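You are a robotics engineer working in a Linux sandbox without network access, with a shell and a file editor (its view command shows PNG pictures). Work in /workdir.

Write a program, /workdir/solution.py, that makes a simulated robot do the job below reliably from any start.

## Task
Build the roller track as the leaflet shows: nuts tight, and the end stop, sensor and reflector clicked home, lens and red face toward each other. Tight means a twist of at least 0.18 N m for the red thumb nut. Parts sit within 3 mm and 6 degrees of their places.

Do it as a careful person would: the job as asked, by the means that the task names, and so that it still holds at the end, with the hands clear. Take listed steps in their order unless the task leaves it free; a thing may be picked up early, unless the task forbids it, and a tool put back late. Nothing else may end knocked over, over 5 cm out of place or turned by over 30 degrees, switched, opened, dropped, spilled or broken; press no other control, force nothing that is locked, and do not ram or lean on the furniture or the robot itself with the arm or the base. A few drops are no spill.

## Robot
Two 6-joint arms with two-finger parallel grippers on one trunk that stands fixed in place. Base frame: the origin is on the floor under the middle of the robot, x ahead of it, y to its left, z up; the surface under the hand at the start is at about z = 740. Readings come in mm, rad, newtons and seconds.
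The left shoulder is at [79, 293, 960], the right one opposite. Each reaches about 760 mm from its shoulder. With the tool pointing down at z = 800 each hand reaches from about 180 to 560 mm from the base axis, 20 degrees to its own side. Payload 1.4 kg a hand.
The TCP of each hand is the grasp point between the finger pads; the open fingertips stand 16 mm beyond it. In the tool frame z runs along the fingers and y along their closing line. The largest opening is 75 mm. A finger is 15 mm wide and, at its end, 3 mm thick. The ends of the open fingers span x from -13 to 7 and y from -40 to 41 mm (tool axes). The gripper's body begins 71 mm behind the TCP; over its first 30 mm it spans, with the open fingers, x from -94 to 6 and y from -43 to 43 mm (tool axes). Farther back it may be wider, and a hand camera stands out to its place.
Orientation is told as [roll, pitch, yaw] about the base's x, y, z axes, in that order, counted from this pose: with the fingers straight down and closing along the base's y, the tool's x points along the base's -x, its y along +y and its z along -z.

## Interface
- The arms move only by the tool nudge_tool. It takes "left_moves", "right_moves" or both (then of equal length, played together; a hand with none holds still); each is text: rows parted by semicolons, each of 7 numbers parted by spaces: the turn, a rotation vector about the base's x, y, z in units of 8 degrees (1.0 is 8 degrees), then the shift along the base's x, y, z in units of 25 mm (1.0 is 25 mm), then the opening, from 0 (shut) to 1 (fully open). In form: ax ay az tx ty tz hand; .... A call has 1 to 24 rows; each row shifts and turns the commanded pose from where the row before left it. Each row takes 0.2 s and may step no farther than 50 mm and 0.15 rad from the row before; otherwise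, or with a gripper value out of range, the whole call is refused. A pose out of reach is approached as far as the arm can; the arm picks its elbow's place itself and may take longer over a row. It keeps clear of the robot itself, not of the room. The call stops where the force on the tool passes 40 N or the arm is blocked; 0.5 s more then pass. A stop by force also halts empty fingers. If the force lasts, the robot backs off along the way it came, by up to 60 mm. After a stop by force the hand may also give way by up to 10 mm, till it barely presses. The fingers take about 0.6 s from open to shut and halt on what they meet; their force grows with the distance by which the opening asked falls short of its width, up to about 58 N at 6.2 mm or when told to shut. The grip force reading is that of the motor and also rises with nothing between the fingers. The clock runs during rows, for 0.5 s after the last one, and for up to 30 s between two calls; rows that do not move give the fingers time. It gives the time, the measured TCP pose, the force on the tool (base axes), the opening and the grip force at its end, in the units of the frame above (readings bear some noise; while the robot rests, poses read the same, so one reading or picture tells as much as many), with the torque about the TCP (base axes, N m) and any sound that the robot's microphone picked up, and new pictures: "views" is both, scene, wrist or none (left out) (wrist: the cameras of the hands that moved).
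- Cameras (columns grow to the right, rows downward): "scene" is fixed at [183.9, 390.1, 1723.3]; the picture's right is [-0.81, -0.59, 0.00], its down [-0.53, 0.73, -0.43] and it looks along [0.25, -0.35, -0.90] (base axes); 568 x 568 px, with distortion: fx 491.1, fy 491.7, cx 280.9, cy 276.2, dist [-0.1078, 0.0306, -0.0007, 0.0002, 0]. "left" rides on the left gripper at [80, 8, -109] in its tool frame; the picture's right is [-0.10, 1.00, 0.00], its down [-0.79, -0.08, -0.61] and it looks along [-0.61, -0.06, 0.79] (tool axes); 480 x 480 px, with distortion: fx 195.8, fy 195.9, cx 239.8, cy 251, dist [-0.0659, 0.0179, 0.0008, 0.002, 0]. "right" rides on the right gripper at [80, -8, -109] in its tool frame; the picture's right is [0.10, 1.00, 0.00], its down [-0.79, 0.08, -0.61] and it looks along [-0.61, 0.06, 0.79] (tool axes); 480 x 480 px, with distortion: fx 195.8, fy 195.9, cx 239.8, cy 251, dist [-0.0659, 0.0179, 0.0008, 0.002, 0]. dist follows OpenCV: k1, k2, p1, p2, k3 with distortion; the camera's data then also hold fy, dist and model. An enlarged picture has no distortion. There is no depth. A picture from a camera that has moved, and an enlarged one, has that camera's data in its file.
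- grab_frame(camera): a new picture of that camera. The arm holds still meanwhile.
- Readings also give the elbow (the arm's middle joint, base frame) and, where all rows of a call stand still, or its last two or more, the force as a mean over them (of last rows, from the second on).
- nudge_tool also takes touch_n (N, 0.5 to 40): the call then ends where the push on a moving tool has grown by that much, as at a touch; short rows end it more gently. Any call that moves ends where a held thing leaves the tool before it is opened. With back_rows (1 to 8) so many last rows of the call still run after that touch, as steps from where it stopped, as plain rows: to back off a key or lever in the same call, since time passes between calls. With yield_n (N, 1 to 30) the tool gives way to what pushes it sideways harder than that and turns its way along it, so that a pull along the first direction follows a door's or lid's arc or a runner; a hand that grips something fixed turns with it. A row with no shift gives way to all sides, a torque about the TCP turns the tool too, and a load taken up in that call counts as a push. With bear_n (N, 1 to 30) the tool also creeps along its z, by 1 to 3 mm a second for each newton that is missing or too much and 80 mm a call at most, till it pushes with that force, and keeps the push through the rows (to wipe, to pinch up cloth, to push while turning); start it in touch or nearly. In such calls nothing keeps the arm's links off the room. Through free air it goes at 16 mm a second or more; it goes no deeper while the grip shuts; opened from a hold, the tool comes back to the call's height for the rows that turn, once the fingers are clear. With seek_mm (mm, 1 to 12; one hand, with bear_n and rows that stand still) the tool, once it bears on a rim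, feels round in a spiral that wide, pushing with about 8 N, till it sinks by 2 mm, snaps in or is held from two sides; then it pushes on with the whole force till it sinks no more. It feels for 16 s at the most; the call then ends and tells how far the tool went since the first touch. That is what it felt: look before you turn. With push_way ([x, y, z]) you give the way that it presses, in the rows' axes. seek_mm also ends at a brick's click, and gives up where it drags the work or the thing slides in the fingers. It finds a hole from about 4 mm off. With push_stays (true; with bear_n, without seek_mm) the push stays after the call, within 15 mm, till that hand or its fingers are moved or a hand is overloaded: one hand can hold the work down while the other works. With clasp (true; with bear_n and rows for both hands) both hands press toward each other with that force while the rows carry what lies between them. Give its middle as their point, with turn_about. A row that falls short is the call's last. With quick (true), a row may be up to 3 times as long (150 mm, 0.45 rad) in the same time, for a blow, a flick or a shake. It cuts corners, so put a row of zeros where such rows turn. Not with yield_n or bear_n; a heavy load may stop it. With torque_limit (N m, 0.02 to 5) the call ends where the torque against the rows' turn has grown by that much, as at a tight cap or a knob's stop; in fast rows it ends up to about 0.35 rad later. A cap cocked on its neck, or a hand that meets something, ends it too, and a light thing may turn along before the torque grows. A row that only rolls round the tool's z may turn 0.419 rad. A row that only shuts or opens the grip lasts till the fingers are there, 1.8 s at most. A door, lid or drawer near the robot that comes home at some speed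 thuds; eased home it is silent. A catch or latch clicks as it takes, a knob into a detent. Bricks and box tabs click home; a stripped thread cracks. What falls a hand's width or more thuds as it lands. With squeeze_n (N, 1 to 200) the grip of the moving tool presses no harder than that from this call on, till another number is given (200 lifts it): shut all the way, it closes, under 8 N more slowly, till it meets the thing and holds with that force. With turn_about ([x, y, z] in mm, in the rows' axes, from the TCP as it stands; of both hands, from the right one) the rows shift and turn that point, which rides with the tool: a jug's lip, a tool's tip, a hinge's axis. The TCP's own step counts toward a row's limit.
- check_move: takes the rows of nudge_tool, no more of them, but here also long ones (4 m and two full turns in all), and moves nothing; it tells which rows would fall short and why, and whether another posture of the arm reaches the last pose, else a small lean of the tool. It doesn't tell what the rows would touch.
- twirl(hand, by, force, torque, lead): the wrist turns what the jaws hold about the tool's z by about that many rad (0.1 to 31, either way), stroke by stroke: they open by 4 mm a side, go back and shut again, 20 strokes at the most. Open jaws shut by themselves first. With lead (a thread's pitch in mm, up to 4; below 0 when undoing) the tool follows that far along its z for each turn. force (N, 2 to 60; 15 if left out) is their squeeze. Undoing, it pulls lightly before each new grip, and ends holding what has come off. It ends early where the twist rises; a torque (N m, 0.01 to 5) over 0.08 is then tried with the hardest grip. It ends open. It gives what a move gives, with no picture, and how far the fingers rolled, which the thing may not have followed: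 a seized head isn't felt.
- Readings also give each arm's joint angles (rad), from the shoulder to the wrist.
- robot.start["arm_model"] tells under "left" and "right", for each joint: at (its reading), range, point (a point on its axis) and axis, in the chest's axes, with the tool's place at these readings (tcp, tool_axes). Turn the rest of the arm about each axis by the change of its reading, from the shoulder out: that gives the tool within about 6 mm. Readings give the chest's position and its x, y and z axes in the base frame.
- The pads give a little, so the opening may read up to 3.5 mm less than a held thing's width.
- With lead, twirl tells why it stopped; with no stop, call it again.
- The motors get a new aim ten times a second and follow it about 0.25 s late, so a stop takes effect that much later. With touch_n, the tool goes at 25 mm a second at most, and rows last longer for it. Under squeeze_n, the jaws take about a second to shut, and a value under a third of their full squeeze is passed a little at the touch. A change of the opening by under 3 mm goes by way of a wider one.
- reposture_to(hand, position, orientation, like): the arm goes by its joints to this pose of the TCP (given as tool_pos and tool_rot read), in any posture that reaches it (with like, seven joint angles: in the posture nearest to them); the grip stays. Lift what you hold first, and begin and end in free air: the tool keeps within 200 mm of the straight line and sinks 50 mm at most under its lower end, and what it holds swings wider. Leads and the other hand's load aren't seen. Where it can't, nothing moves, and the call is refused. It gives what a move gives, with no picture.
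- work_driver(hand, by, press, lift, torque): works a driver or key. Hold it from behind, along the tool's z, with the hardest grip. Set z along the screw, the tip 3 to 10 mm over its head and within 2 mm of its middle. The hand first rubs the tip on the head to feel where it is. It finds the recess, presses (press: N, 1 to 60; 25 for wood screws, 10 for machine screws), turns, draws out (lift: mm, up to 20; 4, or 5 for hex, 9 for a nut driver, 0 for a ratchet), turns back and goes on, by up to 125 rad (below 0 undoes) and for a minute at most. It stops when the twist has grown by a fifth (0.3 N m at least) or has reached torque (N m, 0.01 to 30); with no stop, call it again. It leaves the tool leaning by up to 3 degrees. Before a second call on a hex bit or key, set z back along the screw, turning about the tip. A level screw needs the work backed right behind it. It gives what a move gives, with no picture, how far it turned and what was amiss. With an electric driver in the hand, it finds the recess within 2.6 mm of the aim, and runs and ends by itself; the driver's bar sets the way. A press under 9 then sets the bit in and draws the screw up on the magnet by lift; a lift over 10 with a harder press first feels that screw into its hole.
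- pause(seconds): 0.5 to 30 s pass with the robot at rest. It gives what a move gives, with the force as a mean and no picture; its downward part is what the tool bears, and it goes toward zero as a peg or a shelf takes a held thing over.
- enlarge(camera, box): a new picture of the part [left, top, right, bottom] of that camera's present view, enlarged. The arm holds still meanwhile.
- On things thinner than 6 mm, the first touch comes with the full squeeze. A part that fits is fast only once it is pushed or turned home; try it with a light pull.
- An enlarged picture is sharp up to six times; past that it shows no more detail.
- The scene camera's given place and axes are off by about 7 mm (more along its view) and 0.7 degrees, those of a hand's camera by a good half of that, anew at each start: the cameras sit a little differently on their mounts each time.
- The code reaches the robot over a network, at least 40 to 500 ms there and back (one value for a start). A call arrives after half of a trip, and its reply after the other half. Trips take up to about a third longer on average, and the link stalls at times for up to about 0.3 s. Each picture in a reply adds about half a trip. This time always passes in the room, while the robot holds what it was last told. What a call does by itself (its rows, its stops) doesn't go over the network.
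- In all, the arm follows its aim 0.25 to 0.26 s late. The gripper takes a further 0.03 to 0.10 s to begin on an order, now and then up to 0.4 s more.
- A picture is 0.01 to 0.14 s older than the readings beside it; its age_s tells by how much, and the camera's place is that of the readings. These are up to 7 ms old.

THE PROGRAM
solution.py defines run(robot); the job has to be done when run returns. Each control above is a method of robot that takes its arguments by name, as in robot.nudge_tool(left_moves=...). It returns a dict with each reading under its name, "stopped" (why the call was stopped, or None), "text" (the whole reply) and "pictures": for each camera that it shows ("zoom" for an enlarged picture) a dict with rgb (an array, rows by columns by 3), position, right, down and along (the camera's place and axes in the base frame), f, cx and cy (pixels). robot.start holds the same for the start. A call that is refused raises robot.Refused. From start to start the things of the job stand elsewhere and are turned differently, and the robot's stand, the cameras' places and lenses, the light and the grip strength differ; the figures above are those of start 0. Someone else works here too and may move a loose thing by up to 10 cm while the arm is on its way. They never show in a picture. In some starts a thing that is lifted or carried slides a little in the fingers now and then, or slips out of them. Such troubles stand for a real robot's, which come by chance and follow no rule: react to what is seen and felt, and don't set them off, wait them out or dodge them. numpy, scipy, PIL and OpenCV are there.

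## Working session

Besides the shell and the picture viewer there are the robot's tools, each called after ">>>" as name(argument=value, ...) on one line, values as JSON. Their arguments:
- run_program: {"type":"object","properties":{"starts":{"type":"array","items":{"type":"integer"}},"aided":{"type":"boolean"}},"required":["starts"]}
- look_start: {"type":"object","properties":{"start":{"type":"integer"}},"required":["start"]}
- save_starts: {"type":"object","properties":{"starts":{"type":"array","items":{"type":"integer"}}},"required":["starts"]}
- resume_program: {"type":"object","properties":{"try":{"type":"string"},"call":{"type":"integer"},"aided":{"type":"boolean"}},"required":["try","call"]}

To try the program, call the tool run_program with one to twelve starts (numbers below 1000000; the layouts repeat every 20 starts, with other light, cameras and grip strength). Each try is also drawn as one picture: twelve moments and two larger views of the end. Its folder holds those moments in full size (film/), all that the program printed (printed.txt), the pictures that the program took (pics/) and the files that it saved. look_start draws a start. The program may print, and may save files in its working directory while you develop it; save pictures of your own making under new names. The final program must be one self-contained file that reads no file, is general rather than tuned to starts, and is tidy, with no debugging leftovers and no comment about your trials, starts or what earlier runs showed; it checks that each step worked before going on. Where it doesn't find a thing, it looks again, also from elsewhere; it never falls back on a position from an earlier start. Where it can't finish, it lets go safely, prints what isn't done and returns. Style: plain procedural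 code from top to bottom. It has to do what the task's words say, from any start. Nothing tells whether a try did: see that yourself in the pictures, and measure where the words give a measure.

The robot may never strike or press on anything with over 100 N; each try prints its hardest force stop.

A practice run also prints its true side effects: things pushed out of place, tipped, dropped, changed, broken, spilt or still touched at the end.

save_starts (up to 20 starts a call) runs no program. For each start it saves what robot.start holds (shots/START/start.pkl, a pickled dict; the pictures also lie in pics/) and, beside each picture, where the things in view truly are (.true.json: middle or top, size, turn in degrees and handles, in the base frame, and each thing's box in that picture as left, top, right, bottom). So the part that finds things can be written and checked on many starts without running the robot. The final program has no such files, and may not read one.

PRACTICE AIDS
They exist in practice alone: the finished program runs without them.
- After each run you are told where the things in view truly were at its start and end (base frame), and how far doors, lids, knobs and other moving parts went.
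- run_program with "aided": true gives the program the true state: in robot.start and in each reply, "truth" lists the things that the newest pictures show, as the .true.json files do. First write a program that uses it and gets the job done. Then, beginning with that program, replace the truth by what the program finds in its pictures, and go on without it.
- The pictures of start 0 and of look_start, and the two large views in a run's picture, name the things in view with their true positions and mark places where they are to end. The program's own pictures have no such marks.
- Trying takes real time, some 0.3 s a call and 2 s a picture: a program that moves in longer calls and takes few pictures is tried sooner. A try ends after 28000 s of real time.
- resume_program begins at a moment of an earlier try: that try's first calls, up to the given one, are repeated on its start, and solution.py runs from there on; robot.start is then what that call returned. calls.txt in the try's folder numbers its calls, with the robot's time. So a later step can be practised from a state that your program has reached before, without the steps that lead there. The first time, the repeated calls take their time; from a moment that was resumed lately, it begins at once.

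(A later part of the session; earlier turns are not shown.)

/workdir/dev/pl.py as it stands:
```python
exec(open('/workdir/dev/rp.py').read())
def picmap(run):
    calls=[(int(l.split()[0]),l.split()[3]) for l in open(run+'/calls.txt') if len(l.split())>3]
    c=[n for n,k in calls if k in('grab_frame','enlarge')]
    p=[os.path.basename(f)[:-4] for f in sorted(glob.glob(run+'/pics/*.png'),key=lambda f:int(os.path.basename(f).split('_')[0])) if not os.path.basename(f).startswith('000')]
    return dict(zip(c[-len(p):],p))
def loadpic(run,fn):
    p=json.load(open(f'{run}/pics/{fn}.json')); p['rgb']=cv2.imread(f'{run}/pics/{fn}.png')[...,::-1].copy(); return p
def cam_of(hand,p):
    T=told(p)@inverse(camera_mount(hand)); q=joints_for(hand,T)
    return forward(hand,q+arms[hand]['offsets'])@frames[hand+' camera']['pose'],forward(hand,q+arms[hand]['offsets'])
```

```bash
cd /workdir && cat src/i_handle.py src/j_bring.py
```

```text
# ---------------------------------------------------------------- taking up and setting down

WEIGHTS = {'rail': 1.6, 'steel': 2.0, 'orange': 0.5, 'strip': 0.6, 'nut': 0.1, 'sensor': 0.2, 'reflector': 0.2, 'stop': 0.3}


def look(hand, *names):
    """Measures things with a hand's camera.  Tells whether the last one is as expected (None if out of sight)."""
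    view = snap(hand)
    return [measure(view, name) for name in names][-1]


def landmarks():
    return ['plate'] + [name for name in session['fitted'] if kind_of(name) in ('rail', 'strip')]


def face_forward(hand, name):
    """Finds which way the sensor's lens or the reflector's red face looks, as far as that shows from here."""
    view, turns = zoom(hand, name), np.arange(0, 360, 30)
    if not view:
        return
    start, parent, scores = frames[name]['pose'], frames[name]['parent'], []
    for turn in turns:
        put(name, parent, start @ rot_z(turn), (2, 2, 1, 0.01, 0.01, 0.15))
        fit = try_fit(view, name)
        scores.append(likeness(view, frames[name]['model'], fit['pose'], YELLOW if name == 'sensor' else RED) + 0.2 * fit['share'])
    best = turns[np.argmax(scores)]
    note('facing', name, best, np.array(scores))
    if max(scores) > 0.12 + np.max(scores, where=np.cos(np.radians(turns - best)) < 0.1, initial=0.5):
        session['faced'].add(name)
    put(name, parent, start @ rot_z(best * (name in session['faced'])), (2, 2, 1, 0.01, 0.01, 0.15))
    measure(view, name)
    if abs(yaw_of(inverse(start) @ frames[name]['pose'])) > 12:
        raise Trouble(f'the {name} faces another way')


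def facing_unknown(name):
    return name in ('sensor', 'reflector') and name not in session['faced']


def find_again(hand, name):
    """Looks for a thing that is not where it was: from here, from higher up, then over the whole table."""
    last = where(name)
    session['faced'].discard(name)
    views = [snap(hand)]
    follow({hand: line(hand, where(hand), raised(hand, where(hand), 70))})
    views.append(snap(hand))
    if not (find(name, views, last) or find(name, survey([hand])) or find(name, survey())):
        raise Trouble(f'the {name} is lost')


def check_place(hand, name):
    """Makes sure that a thing, or at least the stand that it is in, is where it was."""
    stand, view = frames[name]['parent'], snap(hand)
    stands = stand != 'table' and measure(view, stand)
    if not measure(view, name, slacks=() if stands else (4, 10)) and not stands:
        find_again(hand, name if stand == 'table' else stand)
        raise Trouble(f'the {name} had moved')


def fingertips(T):
    return apply(T, [(x, 0, 16) for x in (-5.3, 5.7)])


def carry(hand, name):
    """From now on the hand holds this thing, or none."""
    arms[hand].update(holds=name, weight=WEIGHTS[kind_of(name)] if name else 0.0, loaded=True)


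def take_up(hand, name, grip):
    """Takes a thing up and measures how it sits in the fingers."""
    def goal(height):
        return out_of(where(name) @ grip['taken'], height)

    over = apply(where(name), frames[name]['model']['points'])[:, 2].max() + 5 - fingertips(goal(0))[:, 2].min()
    leeway = (grip['opening'] - grip['width']) / 2
    note('take', hand, name, {k: v for k, v in grip.items() if k not in ('taken', 'held')}, where(name)[:3, 3], strain(hand, goal(0)))
    travel(hand, raised(hand, goal(over), 35), grip['opening'])
    check_place(hand, name)
    if facing_unknown(name):
        face_forward(hand, name)
    slide(hand, goal(over))
    check_place(hand, name)
    if facing_unknown(name) and grip['final']:
        face_forward(hand, name)
        if facing_unknown(name):
            raise Trouble(f'the {name} cannot be made out')
    settle(hand, goal(over), [(0, 0, 12)], max(0.9, leeway / 3))
    slide(hand, goal(0), 8)
    settle(hand, goal(0), [(0, 0, 12)], 1.5, upright=1, tries=3)
    note('miss', name, gap(inverse(goal(0)) @ where(hand), np.eye(4)))
    set_fingers({hand: 0}, squeeze_n=200)
    note('width', name, arms[hand]['width'])
    if not -5 < arms[hand]['width'] - grip['width'] < 4:
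        set_fingers({hand: grip['opening']})
        slide(hand, raised(hand, goal(over), 20))
        if not look(hand, name):
            find_again(hand, name)
        raise Trouble(f'the fingers missed the {name}')
    in_stand = frames[name]['parent'] != 'table'
    tie(name, hand)
    frames[name]['pose'] = inverse(grip['held']) @ grip['taken'] @ frames[name]['pose']
    confine(name, inverse(grip['held']), (1, 0, 1, 0, 1, 0))
    doubt(name, (0.4, 0.3, 0.4, 0.012, 0.015, 0.008))
    carry(hand, name)
    arms[hand]['grip'] = grip
    if in_stand:
        slide(hand, shift(0, 0, 14) @ where(hand), 5)
    slide(hand, raised(hand, where(hand), 25), 8)
    look_at_held(hand)


def has_slipped_out(hand):
    return arms[hand]['width'] < arms[hand]['grip']['width'] - 5


def look_at_held(hand, *others):
    """Measures other things and then the held thing, which may have slid."""
    name, view = arms[hand]['holds'], snap(hand)
    if has_slipped_out(hand):
        raise Trouble(f'the {name} has slipped out')
    for thing in others:
        measure(view, thing)
    doubt(name, 0.15 * SLIDING)
    measure(view, name, slacks=() if kind_of(name) == 'steel' else (4, 10))    # reflections would mislead a wide search
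    note('held', name, relative(name, hand))


def post_lookout(hand, pose, points):
    """Brings the other hand to where it can watch points of the held thing as that comes to this pose."""
    lookout, tool, model = other(hand), tool_for(hand, pose), frames[arms[hand]['holds']]['model']
    taken = np.vstack([skeleton(hand, joints_for(hand, T)) for T in (tool, where(hand), raised(hand, tool, 60))]
                      + [apply(pose, model['points'][::40])])
    for goal in lookouts(hand, tool, arm_bodies(hand, joints_for(hand, tool)) + [(model, shift(0, 0, 4) @ pose)], apply(pose, points)):
        way = np.linspace(true_joints(lookout), joints_for(lookout, goal), 5)[1:]
        if min(distance_matrix(skeleton(lookout, q), taken).min() for q in way) > 145:
            note('lookout', lookout, goal[:3, 3], apply(goal, (80, 0, -109)) - apply(pose, points).mean(0))
            follow({lookout: route(lookout, goal)})
            look(lookout, *landmarks())
            return


def look_across(hand, name):
    """Measures a thing on the plate, enlarged, with the other hand's camera."""
    view = zoom(other(hand), name)
    return view and [measure(view, thing) for thing in landmarks() + [name]][-1]


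def inspect(hand):
    """Measures the held thing against the plate with both hands' cameras."""
    look_at_held(hand, *landmarks())
    look_across(hand, arms[hand]['holds'])


def tool_for(hand, pose, height=0):
    """The tool's pose that has the held thing so high over this pose."""
    return shift(0, 0, height) @ pose @ inverse(relative(arms[hand]['holds'], hand))


def let_go(hand, parent):
    name = arms[hand]['holds']
    carry(hand, None)
    relax([hand])
    tie(name, parent)
    set_fingers({hand: arms[hand]['grip']['loose']})
    doubt(name, (1, 1, 1, 0.01, 0.01, 0.01))
    clear = out_of(where(hand), 20)
    follow({hand: line(hand, where(hand), clear) + line(hand, clear, raised(hand, clear, 25))}, 10)


def set_down(hand, pose):
    name = arms[hand]['holds']
    note('park', name, pose[:3, 3], yaw_of(pose))
    on_plate = pose[2, 3] > where('table')[2, 3] + 10
    place = inverse(where('plate')) @ pose
    travel(hand, raised(hand, tool_for(hand, pose), 30))
    look_at_held(hand, *landmarks())
    if on_plate:
        line_up(hand, place, [(0, 0, 0)], 5, 1.8)
        pose = where('plate') @ place
    else:
        slide(hand, tool_for(hand, pose, 5))
    slide(hand, tool_for(hand, pose), 4, force=-2 * UP)
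    note('landed', name, gap(where(name), pose))
    let_go(hand, 'table')
    lay(name, inverse(where('table')) @ pose)
    if not look(hand, name):
        find_again(hand, name)


def misses(name, place, points):
    """How far points of a thing are from where they belong, in the plate's axes."""
    return apply(relative(name, 'plate'), points) - apply(place, points)


def line_up(hand, place, points, height, tolerance):
    """Holds the thing so high over its place on the plate that the points are over theirs."""
    name = arms[hand]['holds']
    for _ in range(4):
        goal = tool_for(hand, where('plate') @ place, height)
        if np.linalg.norm(gap(goal, where(hand))[:3]) > 6:
            slide(hand, goal)
        settle(hand, goal, apply(relative(name, hand), points), tolerance, tries=3)
        inspect(hand)
        miss = misses(name, place, points) - height * UP
        note('line', name, height, miss)
        if np.linalg.norm(miss * (1, 1, 0.3), axis=1).max() < 1.3 * tolerance:
            return


def drag(hand, name, tool, way, length):
    """Draws a thing a stroke nearer, with the shut fingertips behind it or on top of it."""
    touch = inverse(where(name)) @ tool
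    note('drag', hand, name, where(name)[:3, 3], way, length, np.degrees(np.arccos(-tool[2, 2])), strain(hand, tool))

    def goal(height):
        return shift(0, 0, height) @ where(name) @ touch

    travel(hand, raised(hand, goal(0), 45), 0)
    check_place(hand, name)
    slide(hand, goal(14))
    check_place(hand, name)
    settle(hand, goal(14), [(0, 0, 16)], 1.8)
    force = -UP * {'strip': 0.5 + 2 * (tool[2, 2] > -0.75), 'nut': 2.5, 'rail': 5}[kind_of(name)]
    slide(hand, goal(0), 5, force)
    note('touch', name, gap(where(hand), goal(0)), arms[hand]['force'])
    slide(hand, shift(*length * way) @ goal(0), 7, force - 0.4 * force[2] * way)
    moved = (where(hand) - goal(0))[:3, 3] @ way
    relax([hand])
    slide(hand, raised(hand, where(hand), 40))
    lay(name, shift(*moved * way) @ frames[name]['pose'])
    doubt(name, (5, 5, 0, 0, 0, 0.05))
    if not look(hand, name):
        find_again(hand, name)
    note('dragged', name, moved, where(name)[:3, 3], yaw_of(where(name)))


# ---------------------------------------------------------------- bringing things within reach

STUDS = [(x, y) for x in both(STUD_X) for y in (STUD_Y, -STUD_Y)]
STUD_REACH, PLATE_FARTHEST = 510.0, 445.0
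EASY = 1.6


def any_final_grip(name):
    return [(0, hand, grip) for hand in HANDS for grip in final_grips(name)]


def in_the_way(name, goal):
    """The things that a thing would meet on its way over the table to the pose goal."""
    before = room(frames[name]['model'], where(name), [name])
    return [thing for thing, distance in room(swept(name, goal), np.eye(4), [name]).items()
            if distance < min(14, before.get(thing, 1e3) - 1)]


def draw_nearer(name, endings, keep_out):
    """One step toward drawing a far thing in: a stroke, or clearing its way.  Tells whether there was any."""
    @lru_cache
    def far_enough(*way):
        return next((k for k in (20, 40, 60) if direct_plan(name, endings, shift(*(k - 8) * np.array(way)) @ where(name), EASY)), 80)

    for clearing, (hand, tool, way) in product((False, True), drag_plans(name)):
        enough = far_enough(*way)
        for length in range(enough, 19, -20):
            obstacles = in_the_way(name, shift(*length * way) @ where(name))
            obstacles += [thing for k in (0, length / 2, length + 5) for thing in hindering(shift(*k * way) @ tool, name)]
            if not obstacles and (clearing or length >= min(enough, 40)):
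                drag(hand, name, tool, way, length)
                return True
            if clearing and movable(obstacles):
                move_on(obstacles[0], any_final_grip(obstacles[0]), [swept(name, shift(*200 * way) @ where(name)), *keep_out])
                return True
    return False


def move_on(name, endings, keep_out=()):
    """Brings a thing a step nearer to where one of the endings can take it up, and out of the spaces keep_out."""
    beginnings = holds(name, [where(name)], GRIPS[kind_of(name)], 'taken', 20, 2)
    far = not beginnings or (beginnings[0][0] > EASY + 0.5 and kind_of(name) != 'rail')
    if far and kind_of(name) in ('strip', 'nut', 'rail') and len(keep_out) < 3 and draw_nearer(name, endings, keep_out):
        return
    plan = beginnings and (best_spot(name, beginnings, endings, keep_out) or best_spot(name, beginnings, any_final_grip(name), keep_out))
    if plan:
        hand, grip, spot = plan
        take_up(hand, name, grip)
        set_down(hand, spot)
        return
    near = {thing: distance for thing, distance in room(frames[name]['model'], where(name), [name]).items() if movable([thing])}
    if not near or len(keep_out) > 2 or min(near.values()) > 45:
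        raise Trouble(f'there is no way to fetch the {name}')
    neighbour = min(near, key=near.get)
    move_on(neighbour, any_final_grip(neighbour), [swept(name, where(name), 30), *keep_out])


def fetch(name, places, lift):
    """Takes a thing up so that it can go to one of its places on the plate; returns the hand."""
    for hand in HANDS:
        if arms[hand]['holds'] == name:
            return hand
    for _ in range(12):
        endings = holds(name, [where('plate') @ place for place in places], final_grips(name), 'held', lift, 30)
        if not endings:
            raise Trouble(f'the place of the {name} is out of reach')
        plan = direct_plan(name, endings, where(name), EASY)
        if not plan and kind_of(name) == 'strip' and draw_nearer(name, endings, ()):
            continue
        plan = plan or direct_plan(name, endings, where(name))
        if plan:
            take_up(plan[0], name, plan[1])
            return plan[0]
        move_on(name, endings)
    raise Trouble(f'the {name} does not come within reach')


def plate_goal():
    """The first place on the plate's way toward the robot where the hands reach all of it."""
    for pull in range(0, 260, 5):
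        goal = shift(-pull, 0, 0) @ where('plate')
        if goal[0, 3] < PLATE_FARTHEST and max(reach_to(apply(goal, (*stud, 0))) for stud in STUDS) < STUD_REACH:
            break
    return goal


def stud_grip(hand, poses):
    """The tool's pose in the plate's frame that best holds a near stud with the plate at these poses."""
    options = [make_grip((-SIDE[hand] * STUD_X, -STUD_Y, 48), 90, pitch, 6, 6) for pitch in range(0, 50, 5)]
    return options[np.minimum(hold_costs(hand, poses, options, 'taken'), 9).sum(0).argmin()]['taken']


def draw_plate(goal):
    """Draws the plate over the table by its two near studs."""
    start = where('plate')
    way = unit((goal - start)[:3, 3] * (1, 1, 0))
    grips = {hand: stud_grip(hand, [start]) for hand in HANDS}
    for height in (70, 35, 0):
        follow({hand: route(hand, shift(0, 0, height) @ where('plate') @ grips[hand]) for hand in HANDS}, 36 if height > 50 else 12, 26)
        if not all([look(hand, 'plate') for hand in HANDS]):
            find_again('right', 'plate')
            raise Trouble('the plate had moved')
    set_fingers({hand: 0 for hand in HANDS}, squeeze_n=200)
    forces = {hand: 8.0 for hand in HANDS}
    for _ in range(12):
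        now = where('plate')
        left = gap(goal, now) * (1, 1, 0, 0, 0, 1)
        note('plate', left, forces)
        if left[:3] @ way < 8:
            break
        aim = nudged(now, left * min(1, 40 / np.linalg.norm(left[:2])))
        held = {hand: relative(hand, 'plate') for hand in HANDS}
        goals = {hand: aim @ stud_grip(hand, [now, aim, shift(*70 * way) @ aim]) for hand in HANDS}
        follow({hand: line(hand, where(hand), goals[hand]) for hand in HANDS}, 6,
               pushes={hand: push_for(hand, forces[hand] * way) for hand in HANDS})
        forces = {hand: np.clip(forces[hand] + 0.12 * (goals[hand] - where(hand))[:3, 3] @ way, 3, 22) for hand in HANDS}
        moved = np.mean([apply(where(hand), (0, 0, 6)) - apply(now @ held[hand], (0, 0, 6)) for hand in HANDS], axis=0)
        lay('plate', shift(*moved[:2]) @ frames['plate']['pose'])
        for hand in HANDS:
            look(hand, 'plate')
    relax(HANDS)
    set_fingers({hand: 26 for hand in HANDS})
    relax(HANDS)
    follow({hand: line(hand, where(hand), raised(hand, where(hand), 70)) for hand in HANDS}, 12)
    lay('plate', frames['plate']['pose'])
    doubt('plate', (0, 0, 0.4, 0, 0.004, 0))
    for hand in HANDS:
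        look(hand, 'plate')


def bring_plate():
    goal = plate_goal()
    for _ in range(12):
        obstacles = [name for name in in_the_way('plate', goal) if name in LOOSE]
        if not obstacles:
            break
        move_on(obstacles[0], any_final_grip(obstacles[0]), [swept('plate', goal)])
    if np.linalg.norm(gap(goal, where('plate'))[:2]) > 12:
        draw_plate(goal)
    if np.linalg.norm(gap(plate_goal(), where('plate'))[:2]) > 15:
        raise Trouble('the plate is still too far away')
```

```bash
cd /workdir && cat src/k_steps.py src/z_dev.py; cat dev/build.py dev/s4.py dev/s5.py
```

```text
# ---------------------------------------------------------------- the leaflet's steps

HOLES, PINS, FOOT = [(x, 0, 0) for x in both(STUD_X)], [(x, 0, 0) for x in both(STUD_Y)], [(0, 0, 0)]
RAIL_TOP = PLATE_TOP + RAIL_HEIGHT
STRIP_TOP = RAIL_TOP + STRIP_HEIGHT
POST_DEPTH = SOCKET_TOP - PLATE_TOP

# For each kind: the points of it that have to meet their places, the height at which they go in, and how well to aim.
ENTRIES = {'rail': (HOLES, STUD_TOP - PLATE_TOP, 1.2), 'strip': (HOLES, STUD_TOP - RAIL_TOP, 1.2),
           'steel': (PINS, 15.5, 1.3), 'orange': (PINS, 15.5, 1.3), 'nut': (FOOT, STUD_TOP - STRIP_TOP, 1.0),
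           'stop': ([(x, 0, 0) for x in both(25)], POST_DEPTH, 1.0), 'sensor': (FOOT, POST_DEPTH, 1.0), 'reflector': (FOOT, POST_DEPTH, 1.0)}

NUT_GRIP = make_grip((0, 0, 9.5), 0, 15, 10, 25.4)['held']
NUT_SQUEEZE, NUT_OPENING = 52, 42
FREE_RUN, LONGEST_RUN = 5.3 * 360, 10 * 360
TIGHT = 0.36    # N m as read: the asked twist and the most that the joints' friction adds


def height_of(name, place):
    """How high the highest of a thing's meeting points is above its place."""
    return misses(name, place, ENTRIES[kind_of(name)][0])[:, 2].max()


def rub(hand, tool, radius):
    """Rubs the held thing lightly on a rim, in a spiral round the tool pose, so that it sinks in where it fits."""
    spiral = [rot_z(180 * r)[:3, 0] * r for r in np.arange(1, radius, 1 / 6)]
    follow({hand: [joints_for(hand, shift(*step) @ tool) for step in spiral]}, 2.5, pushes={hand: np.zeros(6)})


def enter(hand, place):
    """Lowers the held thing until it has gone into its place."""
    name = arms[hand]['holds']
    points, entry, tolerance = ENTRIES[kind_of(name)]
    for _ in range(4):
        line_up(hand, place, points, entry + 4, tolerance)
        for radius in (0, 4, 6):
            if radius:
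                rub(hand, tool_for(hand, where('plate') @ place, entry - 4), radius)
                note('rubbed', name, misses(name, place, points), radius)
            slide(hand, tool_for(hand, where('plate') @ place, entry - 6), 3, force=-2 * UP)
            inspect(hand)
            note('pressed', name, misses(name, place, points), radius)
            if height_of(name, place) < entry - 3.5:
                break
        if height_of(name, place) < entry - 3.5 and np.abs(misses(name, place, points)[:, :2]).max() < 4:
            return
        slide(hand, shift(0, 0, entry + 6 - misses(name, place, points)[:, 2].min()) @ where(hand), 6)
    raise Trouble(f'the {name} does not go in')


def push_home(hand, place):
    """Lowers the held thing step by step; where it catches, it is rubbed loose rather than forced."""
    name, caught = arms[hand]['holds'], 0
    while caught < 5:
        before = height_of(name, place)
        slide(hand, tool_for(hand, where('plate') @ place, max(0, before - 15)), 5, force=-(3 + caught) * UP)
        inspect(hand)
        height = height_of(name, place)
        note('home', name, caught, misses(name, place, ENTRIES[kind_of(name)][0]))
        if height < 3 + caught:
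            return
        if height > before - 5:
            caught += 1
            rub(hand, tool_for(hand, where('plate') @ place, height - 4), 3 + caught)
    raise Trouble(f'the {name} does not go home')


def click_home(hand, place):
    name = arms[hand]['holds']
    for force in (6, 10, 15, 20, 26):
        slide(hand, tool_for(hand, where('plate') @ place), 4, force=-force * UP, point=where(name)[:3, 3])
        inspect(hand)
        note('home', name, force, misses(name, place, ENTRIES[kind_of(name)][0]), arms[hand]['force'], session['clicked'])
        if session['clicked']:
            return
    raise Trouble(f'the {name} does not click')


def turning_range(hand, name):
    """The longest run of headings, clockwise, through which a hand can turn a nut."""
    inward = toward_shoulder(hand, where(name))
    headings = np.degrees(np.arctan2(-inward[1], -inward[0])) + np.arange(125, -126, -2.5)
    easy = strain(hand, shift(*where(name)[:3, 3]) @ np.array([rot_z(heading) for heading in headings]) @ NUT_GRIP) < 2.9
    runs = np.split(headings, np.nonzero(np.diff(easy))[0] + 1)[int(not easy[0])::2]
    return max(runs, key=len, default=headings[:0])


def tighten(name, place):
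    """Turns a nut down stroke by stroke until the twist stays high; the grip slips before the thread could strip."""
    def seat(heading):
        return shift(*(where('plate') @ place)[:3, 3] + max(0, height_of(name, place)) * UP) @ rot_z(heading) @ NUT_GRIP

    def turn(start, end, pushes=None):
        headings = np.linspace(start, end, int(abs(end - start) / 8) + 2)[1:]
        follow({hand: [joints_for(hand, seat(heading)) for heading in headings]}, pushes=pushes, rate=0.36)

    hand = max(HANDS, key=lambda hand: (len(turning_range(hand, name)), -reach_of(hand, where(name)[:3, 3])))
    headings = turning_range(hand, name)
    if len(headings) < 20:
        raise Trouble(f'the {name} is out of reach')
    first, last, firm = headings[0], headings[-1], 0
    note('tighten', name, hand, first, last)
    travel(hand, raised(hand, seat(first), 22), NUT_OPENING)
    while firm < 2:
        doubt(name, (0, 0, 0.5, 0, 0, 0))
        if look(hand, *landmarks(), name) is False or session['turned'][name] > LONGEST_RUN:
            raise Trouble(f'the {name} does not run down the stud')
        if np.linalg.norm(gap(seat(first), where(hand))[:3]) > 8:
            slide(hand, seat(first), 8)
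        settle(hand, seat(first), [(0, 0, 10)], 2.2, upright=1, tries=2)
        set_fingers({hand: 0}, squeeze_n=NUT_SQUEEZE)
        if abs(arms[hand]['width'] - 24.5) > 2.5:
            raise Trouble(f'the fingers missed the {name}')
        heading = first
        while heading > last + 5 and firm < 2 and np.linalg.norm(gap(seat(heading), where(hand))[:2]) < 5:
            step = min(heading - last, 12 if firm else max(28, FREE_RUN - session['turned'][name]))
            turn(heading, heading - step, {hand: push_for(hand, -UP * (session['turned'][name] < 360))})
            heading -= step
            session['turned'][name] += step
            firm = firm + 1 if arms[hand]['twist'] > TIGHT else 0
            note('turned', name, session['turned'][name], arms[hand]['twist'], height_of(name, place), arms[hand]['width'], gap(where(hand), seat(heading)))
        if firm:
            relax([hand])
        set_fingers({hand: NUT_OPENING})
        if firm < 2:
            turn(heading, first)
    slide(hand, raised(hand, where(hand), 40), 10)
    doubt(name, (0, 0, 1, 0, 0, 0))
    look(hand, *landmarks(), name)
    note('TIGHT', name, misses(name, place, FOOT))
    if height_of(name, place) > 2.5:
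        raise Trouble(f'the {name} sticks before it is down')


def confirm(hand, name, place):
    """Looks with both hands, if need be from higher up, whether a thing has stayed in its place."""
    for height in (0, 30):
        if height:
            slide(hand, raised(hand, where(hand), height))
        put(name, 'plate', place, (1, 1.5, 0.7, 0.005, 0.005, 0.005))
        seen = look_across(hand, name) or look(hand, *landmarks(), name)
        note('FITTED', name, seen, misses(name, place, ENTRIES[kind_of(name)][0]))
        if seen and np.abs(misses(name, place, ENTRIES[kind_of(name)][0])).max() < 3.5:
            return
    if seen is False:
        find_again(hand, name)
    if seen is not None:
        raise Trouble(f'the {name} has not stayed in its place')


def fit_part(name, places):
    """Fetches a part and fits it in one of its places, which are all as good as each other; returns that place."""
    kind = kind_of(name)
    points, entry, _ = ENTRIES[kind]
    hand = fetch(name, places, entry + 10)
    place = min(places, key=lambda place: strain(hand, tool_for(hand, where('plate') @ place)))
    travel(hand, raised(hand, tool_for(hand, where('plate') @ place, entry), 22))
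    doubt('plate', (0.2, 0.2, 0, 0, 0, 0.001))
    look_at_held(hand, *landmarks())
    post_lookout(hand, shift(0, 0, entry) @ where('plate') @ place, points)
    checkpoint(name + ' held')
    session['clicked'] = False
    enter(hand, place)
    if kind != 'nut':
        (click_home if kind in ('stop', 'sensor', 'reflector') else push_home)(hand, place)
    let_go(hand, 'plate')
    confirm(hand, name, shift(0, 0, 6 * (kind == 'nut')) @ place)
    return place


def leaflet():
    """The parts in the leaflet's order: each one's kind and its places in the plate's frame."""
    def places(x, y, z, turns):
        return [shift(x, y, z) @ rot_z(turn) for turn in turns]

    steps = [('rail', places(0, y, PLATE_TOP, (0, 180))) for y in (STUD_Y, -STUD_Y)]
    steps += [('steel', places(NOTCHES[k], 0, 39.5, both(90))) for k in (5, 3, 2, 1, 0)]
    steps += [('orange', places(NOTCHES[k], 0, 39.5, both(90))) for k in (6, 4)]
    steps += [('strip', places(0, y, RAIL_TOP, (0, 180))) for y in (STUD_Y, -STUD_Y)]
    steps += [('nut', places(x, y, STRIP_TOP, range(0, 360, 15))) for x, y in STUDS]
    return steps + [('stop', places(SLOT_X, 0, PLATE_TOP, both(90))), ('sensor', places(SOCKET_X, -SOCKET_Y, PLATE_TOP, [90])),
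                    ('reflector', places(SOCKET_X, SOCKET_Y, PLATE_TOP, [-90]))]


def next_part(kind, place):
    """The part of a kind to take next: one that a hand holds, or else one that is near at hand and near its place."""
    def effort(name):
        point = where(name)[:3, 3]
        return -1 if frames[name]['parent'] in HANDS else reach_to(point) + 0.5 * np.linalg.norm(point - (where('plate') @ place)[:3, 3])

    return min((name for name in things(kind) if name not in session['fitted']), key=effort)


def recover():
    """Brings the hands into free air after a trouble, and finds what has slipped out of them."""
    for hand in HANDS:
        name = arms[hand]['holds']
        lost = name and has_slipped_out(hand)
        if where(hand)[2, 3] < TABLE + TRAVEL_HEIGHT:
            relax([hand])
            if not name and arms[hand]['opening'] < arms[hand]['width'] - 3:
                set_fingers({hand: arms[hand]['width'] + 12})
            slide(hand, raised(hand, where(hand), 30), 8)
        if lost:
            carry(hand, None)
            lay(name, shift(*where(name)[:2, 3]) @ rot_z(yaw_of(where(name))))
            find_again(hand, name)
        elif name:
            doubt(name, 2 * SLIDING)


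def persist(step, *arguments):
    """Does a step, and does it again after a trouble."""
    for attempt in range(7):
        try:
            if attempt:
                recover()
            return step(*arguments)
        except Trouble as trouble:
            note('TROUBLE', trouble)
            if attempt == 6:
                raise


def do_step(name, places):
    place = persist(fit_part, name, places)
    if kind_of(name) == 'nut':
        session['turned'][name] = 0
        checkpoint(name + ' on')
        persist(tighten, name, place)
    session['fitted'][name] = place
    put(name, 'plate', place, SEATED)
    checkpoint(name + ' fitted')


def clear_hands():
    """Sets down whatever the hands still hold, and takes them out of the way."""
    recover()
    for hand in HANDS:
        name = arms[hand]['holds']
        plan = name and best_spot(name, [(0, hand, arms[hand]['grip'])], any_final_grip(name))
        if plan:
            set_down(hand, plan[2])
    for hand in HANDS:
        stand_aside(hand)


import pickle, time, traceback, os
np.set_printoptions(precision=2, suppress=True, linewidth=200)
DEV = {'calls': 0, 'log': [], 'time': 0, 'pics': 0, 'last': None, 'out': None, 'rec': [], 'moved': 0, 'fits': [], 'usual': set()}
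def say(*a):
    line = f"{DEV['calls']:4d} {DEV['time']:6.1f} " + ' '.join(str(x) for x in a)
    if DEV['out']: DEV['out'].write(line + '\n'); DEV['out'].flush()
def dev_overlay(view, name, fit):
    if DEV['last'] is None or DEV['last'][0] is not view:
        dev_flush()
        DEV['last'] = [view, cv2.resize(view['rgb'].astype(np.uint8)[..., ::-1], (720, 720), interpolation=cv2.INTER_CUBIC), DEV['pics']]
        DEV['pics'] += 1
    im, k = DEV['last'][1], 720 / view['size'][0]
    if name in frames and frames[name]['model']:
        pts = edge_samples(view, frames[name]['model'], fit['pose'], surroundings(view, name), 6)[0]
        for x, y in np.round((project(view, apply(fit['pose'], pts)) + .5) * k - .5).astype(int):
            if 0 <= x < 720 and 0 <= y < 720: im[y:y + 2, x:x + 2] = (0, 255, 0) if fit['share'] >= 0.6 and fit['support'] >= 0.3 else (255, 0, 255)
    return DEV['last'][2]
def dev_flush():
    if DEV['last'] is not None:
        os.makedirs('ov', exist_ok=True); cv2.imwrite(f"ov/{DEV['last'][2]:04d}.jpg", DEV['last'][1], [cv2.IMWRITE_JPEG_QUALITY, 85])
def note(kind, *a):
    if not DEV['out'] or kind == 'map': return
    if kind == 'fit':
        view, name, fit = a
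        if 'fitted' in session:
            say('  fit', name, 'ov%d' % dev_overlay(view, name, fit), 'share %.2f sup %.2f n %d surprise %.1f slack %d' % (fit['share'], fit['support'], fit['count'], fit['surprise'], fit['slack']))
    elif kind == 'arrive':
        hand, before, goal, pushes = a; arm = arms[hand]
        DEV['log'].append((DEV['calls'], hand, before, goal, true_joints(hand), arm['aim'].copy(), arm['read'].copy(), arm['way'].copy(), bool(pushes)))
        say('  arrive', hand[0], 'push' if pushes else 'free', 'move', np.round(gap(forward(hand, goal), forward(hand, before))[:3]), 'off', gap(where(hand), forward(hand, goal))[:3], 'dq', np.round(1000 * (true_joints(hand) - goal)).astype(int), 'F', arm['force'])
    elif kind == 'held': say(kind, a[0], a[1][:3, 3], np.round(Rotation.from_matrix(a[1][:3, :3]).as_euler('xyz', degrees=True), 1))
    elif kind == 'candidate': say(kind, a[0], '%.2f' % a[1], a[2][:2, 3], np.array(a[3]))
    else: say(kind, *[np.round(x, 2).tolist() if isinstance(x, np.ndarray) else x for x in a])
def checkpoint(label):
    if DEV['out']:
        say('CHECKPOINT', label, 'resume at', DEV['moved']); os.makedirs('ck', exist_ok=True)
        slim = {k: {**f, 'model': (f['model'] if k == 'table' else bool(f['model']))} for k, f in frames.items()}
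        pickle.dump((slim, arms, {k: v for k, v in session.items() if k != 'robot'}, DEV['moved']), open(f"ck/{DEV['moved']}.pkl", 'wb'))
def dev_load(robot):
    import glob
    q = np.r_[read_joints(robot.start, 'left'), read_joints(robot.start, 'right')]
    def far(path):
        a = pickle.load(open(path, 'rb'))[1]
        return np.abs(np.r_[a['left']['read'], a['right']['read']] - q).max()
    path = min(sorted(glob.glob('/workdir/runs/*/ck/*.pkl'), reverse=True), key=lambda p: round(far(p), 5))
    f, a, s, calls = pickle.load(open(path, 'rb'))
    frames.clear(); frames.update({k: {**v, 'model': v['model'] if k == 'table' else MODELS[kind_of(k)] if v['model'] else None} for k, v in f.items()})
    arms.update(a); session.update({'turned': {}, 'lenses': {}, **s}); DEV['calls'] = DEV['moved'] = calls; DEV['path'] = path
    say('LOADED', path, far(path))
class Counted:
    def __init__(s, robot): s.robot, s.start, s.Refused = robot, robot.start, robot.Refused
    def __getattr__(s, k):
        def f(**kw):
            if DEV['time'] > 2900: raise RuntimeError('TOO LONG')
            r = getattr(s.robot, k)(**kw); DEV['calls'] += 1; DEV['time'] = r.get('time_s', DEV['time'])
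            if 'time_s' in r and 'left_tool_pos' in r: DEV['moved'] = DEV['calls']
            DEV['rec'].append((DEV['calls'], k, kw, {a: b for a, b in r.items() if a != 'pictures'}))
            extra = [l for l in r['text'].split('\n') if l.strip() and not l.startswith(('left_', 'right_', 'chest', 'time_s')) and 'joints allow a turn' not in l]
            if k not in ('grab_frame', 'enlarge') and (k != 'nudge_tool' or set(kw) - {'left_moves', 'right_moves', 'quick', 'squeeze_n'} or not set(extra) <= DEV['usual']):
                say('CALL', k, {a: b if 'moves' not in a else b.count(';') + 1 for a, b in kw.items()}, '->', r['stopped'], '|', ' / '.join(extra)[:600], [x for x in r if not x.startswith(('left_', 'right_', 'chest')) and 'joints allow' not in x and x not in ('time_s', 'text', 'stopped', 'pictures')])
            return r
        return f
_fit_model = fit_model
def fit_model(view, model, guess, spread, others):
    fit = _fit_model(view, model, guess, spread, others)
    if DEV['out'] and DEV['calls'] > 21:
        key = lambda m: next((k for k, v in MODELS.items() if v is m), m)
        DEV['fits'].append((DEV['calls'], view['hand'], session['casts'][view['hand']], key(model), guess, spread.astype(np.float32), [(key(m), T.astype(np.float32)) for m, T in others], {k: v for k, v in fit.items() if k != 'information'}))
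    return fit
def dev_run(robot, main, resume=None):
    DEV['out'] = open('log.txt', 'w'); t = time.time()
    robot = Counted(robot)
    try:
        if resume:
            dev_load(robot); session['robot'] = robot
        main(robot)
    except Exception:
        say(traceback.format_exc()); print(traceback.format_exc()[-150:])
    dev_flush(); pickle.dump(DEV['log'], open('arrive.pkl', 'wb')); pickle.dump(DEV['rec'], open('rec.pkl', 'wb')); pickle.dump(DEV['fits'], open('fits.pkl', 'wb')); print('real %.0f s' % (time.time() - t))
def build(skip=()):
    failed=[]
    for k,(kind, places) in enumerate(leaflet()):
        if kind in skip or any(np.allclose(p[:3,3],places[0][:3,3],atol=1) for p in session['fitted'].values()): continue
        name=next_part(kind, places[0]); t=DEV['time']
        try:
            do_step(name, places); say('STEP', name, 'took %.0f' % (DEV['time']-t))
        except Trouble as e:
            say('GIVEUP', name, e); failed.append(name)
            if kind=='rail' or DEV['time']>2000 or len(failed)>1: break
            try: persist(clear_hands)
            except Trouble: break
            if kind=='strip': skip=skip+('nut',)
            if kind=='nut': skip=skip+('nut',)
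    persist(clear_hands)
    say('END failed', failed); print('failed', failed, 'sim %.0f cpu %.0f' % (DEV['time'], time.process_time()))
def build(skip=()):
    failed=[]
    for k,(kind, places) in enumerate(leaflet()):
        if kind in skip or any(np.allclose(p[:3,3],places[0][:3,3],atol=1) for p in session['fitted'].values()): continue
        name=next_part(kind, places[0]); t=DEV['time']
        try:
            do_step(name, places); say('STEP', name, 'took %.0f' % (DEV['time']-t))
        except Trouble as e:
            say('GIVEUP', name, e); failed.append(name)
            if kind=='rail' or DEV['time']>2000 or len(failed)>1: break
            try: persist(clear_hands)
            except Trouble: break
            if kind=='strip': skip=skip+('nut',)
            if kind=='nut': skip=skip+('nut',)
    persist(clear_hands)
    say('END failed', failed); print('failed', failed, 'sim %.0f cpu %.0f' % (DEV['time'], time.process_time()))
def main(robot):
    begin(robot); find_everything()
    checkpoint('surveyed')
    persist(bring_plate)
    checkpoint('plate')
    build()
def run(robot): dev_run(robot, main)
def main(robot):
    begin(robot); find_everything()
    persist(bring_plate)
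    rng=np.random.default_rng(int(abs(robot.start['left_tool_pos'][0])*10)); steps=leaflet()
    for kind,k in (('rail',0),('steel',2),('strip',9),('nut',11),('orange',7),('stop',15),('sensor',16),('reflector',17),('nut',13),('steel',4),('rail',1),('strip',10)):
        try:
            if rng.random()<0.25: continue
            name=next_part(kind,steps[k][1][0]); opts=holds(name,[where(name)],GRIPS[kind],'taken',20,1)
            if not opts or opts[0][0]>2: continue
            _,hand,grip=opts[0]; take_up(hand,name,grip)
            goal=at_travel_height(hand,raised(hand,min((tool_for(hand,where('plate')@p) for p in steps[k][1]),key=lambda T:min(strain(hand,T),9)),60))
            if strain(hand,goal)>3: goal=tool_pose((420,100*SIDE[hand],900),-20*SIDE[hand],10)
            stand_aside(other(hand)); rows=paced(hand,route(hand,goal),20,0.06); f=rng.uniform(0.0,1.0)**1.5
            follow({hand:list(rows[:int(f*len(rows))+1])})
            say('DROP',name,'%.2f'%f,where(name)[:3,3]); last=where(name)
            set_fingers({hand:arms[hand]['width']+8}); carry(hand,None); session['robot'].pause(seconds=2.5)
            frames[name].update(parent='table',pose=inverse(where('table'))@last,model=None)
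            slide(hand,raised(hand,where(hand),30)); checkpoint('dropped '+name)
            overview(np.r_[last[:2,3],TABLE+10]); say('SEEN',name)
        except (Trouble,ValueError) as e:
            say('TROUBLE',e)
            for h in HANDS:
                if arms[h]['holds']: set_fingers({h:50}); frames[arms[h]['holds']].update(parent='table',model=None); carry(h,None)
            recover()
    checkpoint('last'); survey()
def run(robot): dev_run(robot, main)
```

```bash
cd /workdir && ls runs/034_start0 runs/034_start0/ck && for s in 0 1 8 9 12 13 15 17; do echo "== $s"; grep -E "DROP|TROUBLE|CHECKPOINT" runs/034_start$s/log.txt | cut -c1-110; done; cat dev/ph.py
```

```text
runs/034_start0:
arrive.pkl
calls.txt
ck
film
film.png
fits.pkl
log.txt
ov
pics
printed.txt
rec.pkl
solution.py

runs/034_start0/ck:
119.pkl
143.pkl
164.pkl
186.pkl
210.pkl
216.pkl
63.pkl
88.pkl
== 0
  60  105.0 DROP rail 1 0.99 [446.52 -49.61 875.22]
  63  111.6 CHECKPOINT dropped rail 1 resume at 63
  85  158.6 DROP steel 2 0.29 [455.48 132.54 879.4 ]
  88  165.2 CHECKPOINT dropped steel 2 resume at 88
 103  199.7 TROUBLE the strip 1 had moved
 116  222.6 DROP nut 2 0.16 [ 306.89 -304.61  864.49]
 119  229.2 CHECKPOINT dropped nut 2 resume at 119
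 140  266.4 DROP orange 1 0.12 [445.74 219.38 840.26]
 143  273.1 CHECKPOINT dropped orange 1 resume at 143
 161  309.5 DROP reflector 0.36 [ 437.06 -296.64  868.14]
 164  316.5 CHECKPOINT dropped reflector resume at 164
 183  354.6 DROP steel 1 0.14 [451.63 256.81 850.12]
 186  361.2 CHECKPOINT dropped steel 1 resume at 186
 207  404.8 DROP strip 1 0.04 [ 568.37 -450.86  809.89]
 210  411.5 CHECKPOINT dropped strip 1 resume at 210
 217  429.1 CHECKPOINT last resume at 216
== 1
  90  154.2 DROP rail 1 0.96 [513.41  67.43 864.48]
  93  160.8 CHECKPOINT dropped rail 1 resume at 93
 110  194.9 DROP steel 2 0.07 [387.74 308.61 834.97]
 113  201.5 CHECKPOINT dropped steel 2 resume at 113
 135  245.2 DROP strip 1 0.24 [ 586.9  -300.99  861.83]
 139  252.9 CHECKPOINT dropped strip 1 resume at 139
 158  295.2 DROP nut 3 0.04 [ 346.95 -218.72  797.89]
 161  301.9 CHECKPOINT dropped nut 3 resume at 161
 182  343.1 DROP stop 0.22 [ 447.85 -342.98  866.48]
 185  349.6 CHECKPOINT dropped stop resume at 185
 203  384.2 DROP sensor 0.59 [353.91 -84.79 875.05]
 206  390.8 CHECKPOINT dropped sensor resume at 206
 225  425.2 DROP reflector 0.18 [ 484.39 -216.69  832.16]
 228  431.8 CHECKPOINT dropped reflector resume at 228
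 246  469.7 DROP nut 2 0.00 [ 326.15 -328.22  778.67]
 249  476.2 CHECKPOINT dropped nut 2 resume at 249
 269  515.3 DROP steel 4 0.39 [429.77 303.43 883.22]
 272  522.4 CHECKPOINT dropped steel 4 resume at 272
 291  556.9 DROP rail 2 0.00 [691.72 352.85 769.4 ]
 294  563.4 CHECKPOINT dropped rail 2 resume at 294
 301  579.2 CHECKPOINT last resume at 300
== 8
  96  144.3 DROP rail 2 0.46 [532.59 209.52 867.55]
  99  150.0 CHECKPOINT dropped rail 2 resume at 99
 119  185.1 DROP steel 2 0.48 [429.06 102.78 883.05]
 122  191.0 CHECKPOINT dropped steel 2 resume at 122
 145  233.4 DROP strip 1 0.38 [ 596.32 -288.61  859.49]
 149  240.1 CHECKPOINT dropped strip 1 resume at 149
 170  275.6 DROP stop 0.14 [ 395.58 -421.67  834.92]
 173  281.2 CHECKPOINT dropped stop resume at 173
 189  306.5 DROP sensor 0.63 [ 348.04 -174.36  867.66]
 192  312.8 CHECKPOINT dropped sensor resume at 192
 211  338.7 DROP reflector 0.04 [ 401.17 -287.78  793.68]
 214  344.4 CHECKPOINT dropped reflector resume at 214
 235  384.9 DROP nut 1 0.61 [ 467.28 -226.51  865.62]
 238  390.7 CHECKPOINT dropped nut 1 resume at 238
 267  433.5 DROP steel 1 0.14 [391.41 291.22 871.82]
 270  439.2 CHECKPOINT dropped steel 1 resume at 270
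 287  466.5 DROP rail 1 0.10 [737.02 338.22 830.55]
 290  472.4 CHECKPOINT dropped rail 1 resume at 290
 297  484.3 CHECKPOINT last resume at 296
== 9
  96  171.0 DROP rail 1 0.44 [602.83 299.03 866.88]
  99  178.2 CHECKPOINT dropped rail 1 resume at 99
 117  220.0 DROP steel 2 0.65 [455.09  62.34 883.36]
 120  226.8 CHECKPOINT dropped steel 2 resume at 120
 140  270.2 TROUBLE the arm did not get there: stopped in row 10 (right hand): the held thing left the tool; t
 153  294.6 DROP orange 1 0.00 [450.29 273.42 800.13]
 156  301.4 CHECKPOINT dropped orange 1 resume at 156
 174  339.4 DROP stop 0.24 [ 532.83 -332.87  849.96]
 177  347.1 CHECKPOINT dropped stop resume at 177
 193  384.1 DROP sensor 0.41 [ 384.68 -156.95  866.01]
 196  391.5 CHECKPOINT dropped sensor resume at 196
 214  431.4 DROP reflector 0.55 [ 492.78 -147.26  867.76]
 217  438.9 CHECKPOINT dropped reflector resume at 217
 239  482.5 DROP steel 4 0.92 [446.28  60.79 880.13]
 242  489.3 CHECKPOINT dropped steel 4 resume at 242
 261  529.1 DROP rail 2 0.98 [411.38 119.09 868.25]
 264  535.8 CHECKPOINT dropped rail 2 resume at 264
 270  550.1 CHECKPOINT last resume at 269
== 12
  25   53.9 TROUBLE the sensor faces another way
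  95  185.1 DROP steel 2 0.99 [410.72 -54.62 880.9 ]
  98  192.1 CHECKPOINT dropped steel 2 resume at 98
 118  240.5 DROP strip 1 0.92 [500.59 -63.2  869.49]
 121  248.8 CHECKPOINT dropped strip 1 resume at 121
 144  290.5 DROP nut 2 0.01 [ 345.84 -261.28  774.55]
 147  297.3 CHECKPOINT dropped nut 2 resume at 147
 165  337.3 DROP orange 1 0.27 [425.47 201.73 880.14]
 168  344.6 CHECKPOINT dropped orange 1 resume at 168
 185  382.1 DROP stop 0.85 [ 451.72 -203.31  864.07]
 188  389.8 CHECKPOINT dropped stop resume at 188
 205  427.6 DROP sensor 0.29 [ 319.04 -219.02  867.11]
 208  434.4 CHECKPOINT dropped sensor resume at 208
 221  461.2 TROUBLE the reflector faces another way
 233  491.1 DROP nut 1 0.79 [ 476.1  -194.56  871.96]
 236  498.6 CHECKPOINT dropped nut 1 resume at 236
 257  541.2 DROP steel 1 0.41 [445.17 199.1  884.51]
 260  549.1 CHECKPOINT dropped steel 1 resume at 260
 279  590.4 DROP rail 1 0.47 [547.2  235.78 864.91]
 282  597.6 CHECKPOINT dropped rail 1 resume at 282
 289  616.0 CHECKPOINT last resume at 288
== 13
  76  107.5 DROP rail 1 0.24 [616.63 379.83 861.87]
  79  114.4 CHECKPOINT dropped rail 1 resume at 79
  98  152.7 DROP strip 1 0.82 [520.4  -56.02 863.15]
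 101  158.3 CHECKPOINT dropped strip 1 resume at 101
 119  192.2 DROP nut 1 0.26 [ 366.95 -182.08  866.98]
 122  198.4 CHECKPOINT dropped nut 1 resume at 122
 138  224.6 DROP stop 0.38 [ 434.69 -324.32  865.8 ]
 141  231.3 CHECKPOINT dropped stop resume at 141
 159  261.5 DROP nut 2 0.25 [ 485.21 -177.31  865.73]
 162  267.4 CHECKPOINT dropped nut 2 resume at 162
 188  306.7 DROP steel 2 0.70 [470.16 127.25 878.16]
 191  313.4 CHECKPOINT dropped steel 2 resume at 191
 210  344.8 DROP rail 2 0.03 [721.59 422.64 779.76]
 213  351.1 CHECKPOINT dropped rail 2 resume at 213
 220  363.0 CHECKPOINT last resume at 219
== 15
 100  155.4 DROP strip 1 0.54 [ 599.17 -286.21  865.52]
 103  161.7 CHECKPOINT dropped strip 1 resume at 103
 121  206.8 DROP nut 1 0.93 [485.97  -4.65 863.66]
 124  212.9 CHECKPOINT dropped nut 1 resume at 124
 147  259.9 DROP orange 1 0.47 [456.79  91.14 877.86]
 150  266.1 CHECKPOINT dropped orange 1 resume at 150
 169  303.1 DROP stop 0.38 [ 444.65 -415.85  864.11]
 172  309.6 CHECKPOINT dropped stop resume at 172
 188  342.3 DROP sensor 0.05 [ 353.38 -301.27  836.91]
 191  348.7 CHECKPOINT dropped sensor resume at 191
 212  385.7 DROP reflector 0.67 [ 482.88 -219.88  868.59]
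 215  392.0 CHECKPOINT dropped reflector resume at 215
 232  426.6 DROP nut 3 0.25 [ 394.77 -480.88  865.92]
 235  432.7 CHECKPOINT dropped nut 3 resume at 235
 255  469.4 DROP steel 2 0.73 [439.82  25.7  880.99]
 259  476.2 CHECKPOINT dropped steel 2 resume at 259
 278  509.7 DROP rail 2 0.56 [526.81  76.92 863.91]
 281  515.9 CHECKPOINT dropped rail 2 resume at 281
 289  536.0 CHECKPOINT last resume at 288
== 17
  25   44.0 TROUBLE the sensor faces another way
 102  154.9 DROP rail 2 0.39 [628.35 190.29 862.03]
 105  161.1 CHECKPOINT dropped rail 2 resume at 105
 122  193.9 DROP steel 2 0.08 [435.3  168.4  825.14]
 125  200.1 CHECKPOINT dropped steel 2 resume at 125
 149  248.4 DROP strip 1 0.57 [ 575.9  -235.85  868.76]
 152  254.6 CHECKPOINT dropped strip 1 resume at 152
 171  292.4 DROP orange 1 0.18 [451.94 199.76 871.58]
 174  298.6 CHECKPOINT dropped orange 1 resume at 174
 192  332.7 DROP stop 0.16 [ 500.05 -463.48  844.47]
 195  338.9 CHECKPOINT dropped stop resume at 195
 215  372.6 DROP sensor 0.10 [ 325.82 -298.91  828.8 ]
 218  378.8 CHECKPOINT dropped sensor resume at 218
 239  414.7 DROP reflector 0.50 [ 487.66 -270.49  865.29]
 242  420.9 CHECKPOINT dropped reflector resume at 242
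 262  456.3 DROP steel 4 0.66 [451.84  55.09 880.13]
 265  462.4 CHECKPOINT dropped steel 4 resume at 265
 272  477.8 CHECKPOINT last resume at 271
# replay of a phase of a recorded run, from a checkpoint
exec(open('/workdir/dev/pl.py').read())
class Feeder:
    def __init__(s,run):
        s.run='/workdir/runs/'+run; s.rec={c:(k,kw,r) for c,k,kw,r in pickle.load(open(s.run+'/rec.pkl','rb'))}; s.map=picmap(s.run); s.call=0
        s.off=min(s.rec)-1 if False else 0
    def grab_frame(s,camera): return {'pictures':{camera:loadpic(s.run,s.map[s.call])}}
    def enlarge(s,camera,box): return {'pictures':{'zoom':loadpic(s.run,s.map[s.call+1])}}
    def events(s,a,b):
        for c in range(a,b+1):
            if c not in s.rec: continue
            k,kw,r=s.rec[c]; s.call=c
            if k=='nudge_tool': take_readings(r)
            yield c,k,kw,r
def load_ck(run,n):
    f,a,s,calls=pickle.load(open(f'/workdir/runs/{run}/ck/{n}.pkl','rb'))
    frames.clear(); frames.update({k:{**v,'model':v['model'] if k=='table' else MODELS[kind_of(k)] if v['model'] else None} for k,v in f.items()})
    arms.update(a); session.update({'turned':{},**s}); session['robot']=Feeder(run); return session['robot']
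def eul(T): return np.round(Rotation.from_matrix(T[:3,:3]).as_euler('xyz',degrees=True),2)
def draw(view,items,k=2,path=None):
    im=cv2.resize(view['rgb'].astype(np.uint8)[...,::-1],None,fx=k,fy=k,interpolation=cv2.INTER_CUBIC)
    for model,T,others,col in items:
        pts=edge_samples(view,model,T,others,3)[0]
        for x,y in np.round((project(view,apply(T,pts))+.5)*k-.5).astype(int):
            if 0<=x<im.shape[1] and 0<=y<im.shape[0]: im[y:y+2,x:x+2]=col
    if path: cv2.imwrite(path,im)
    return im
```

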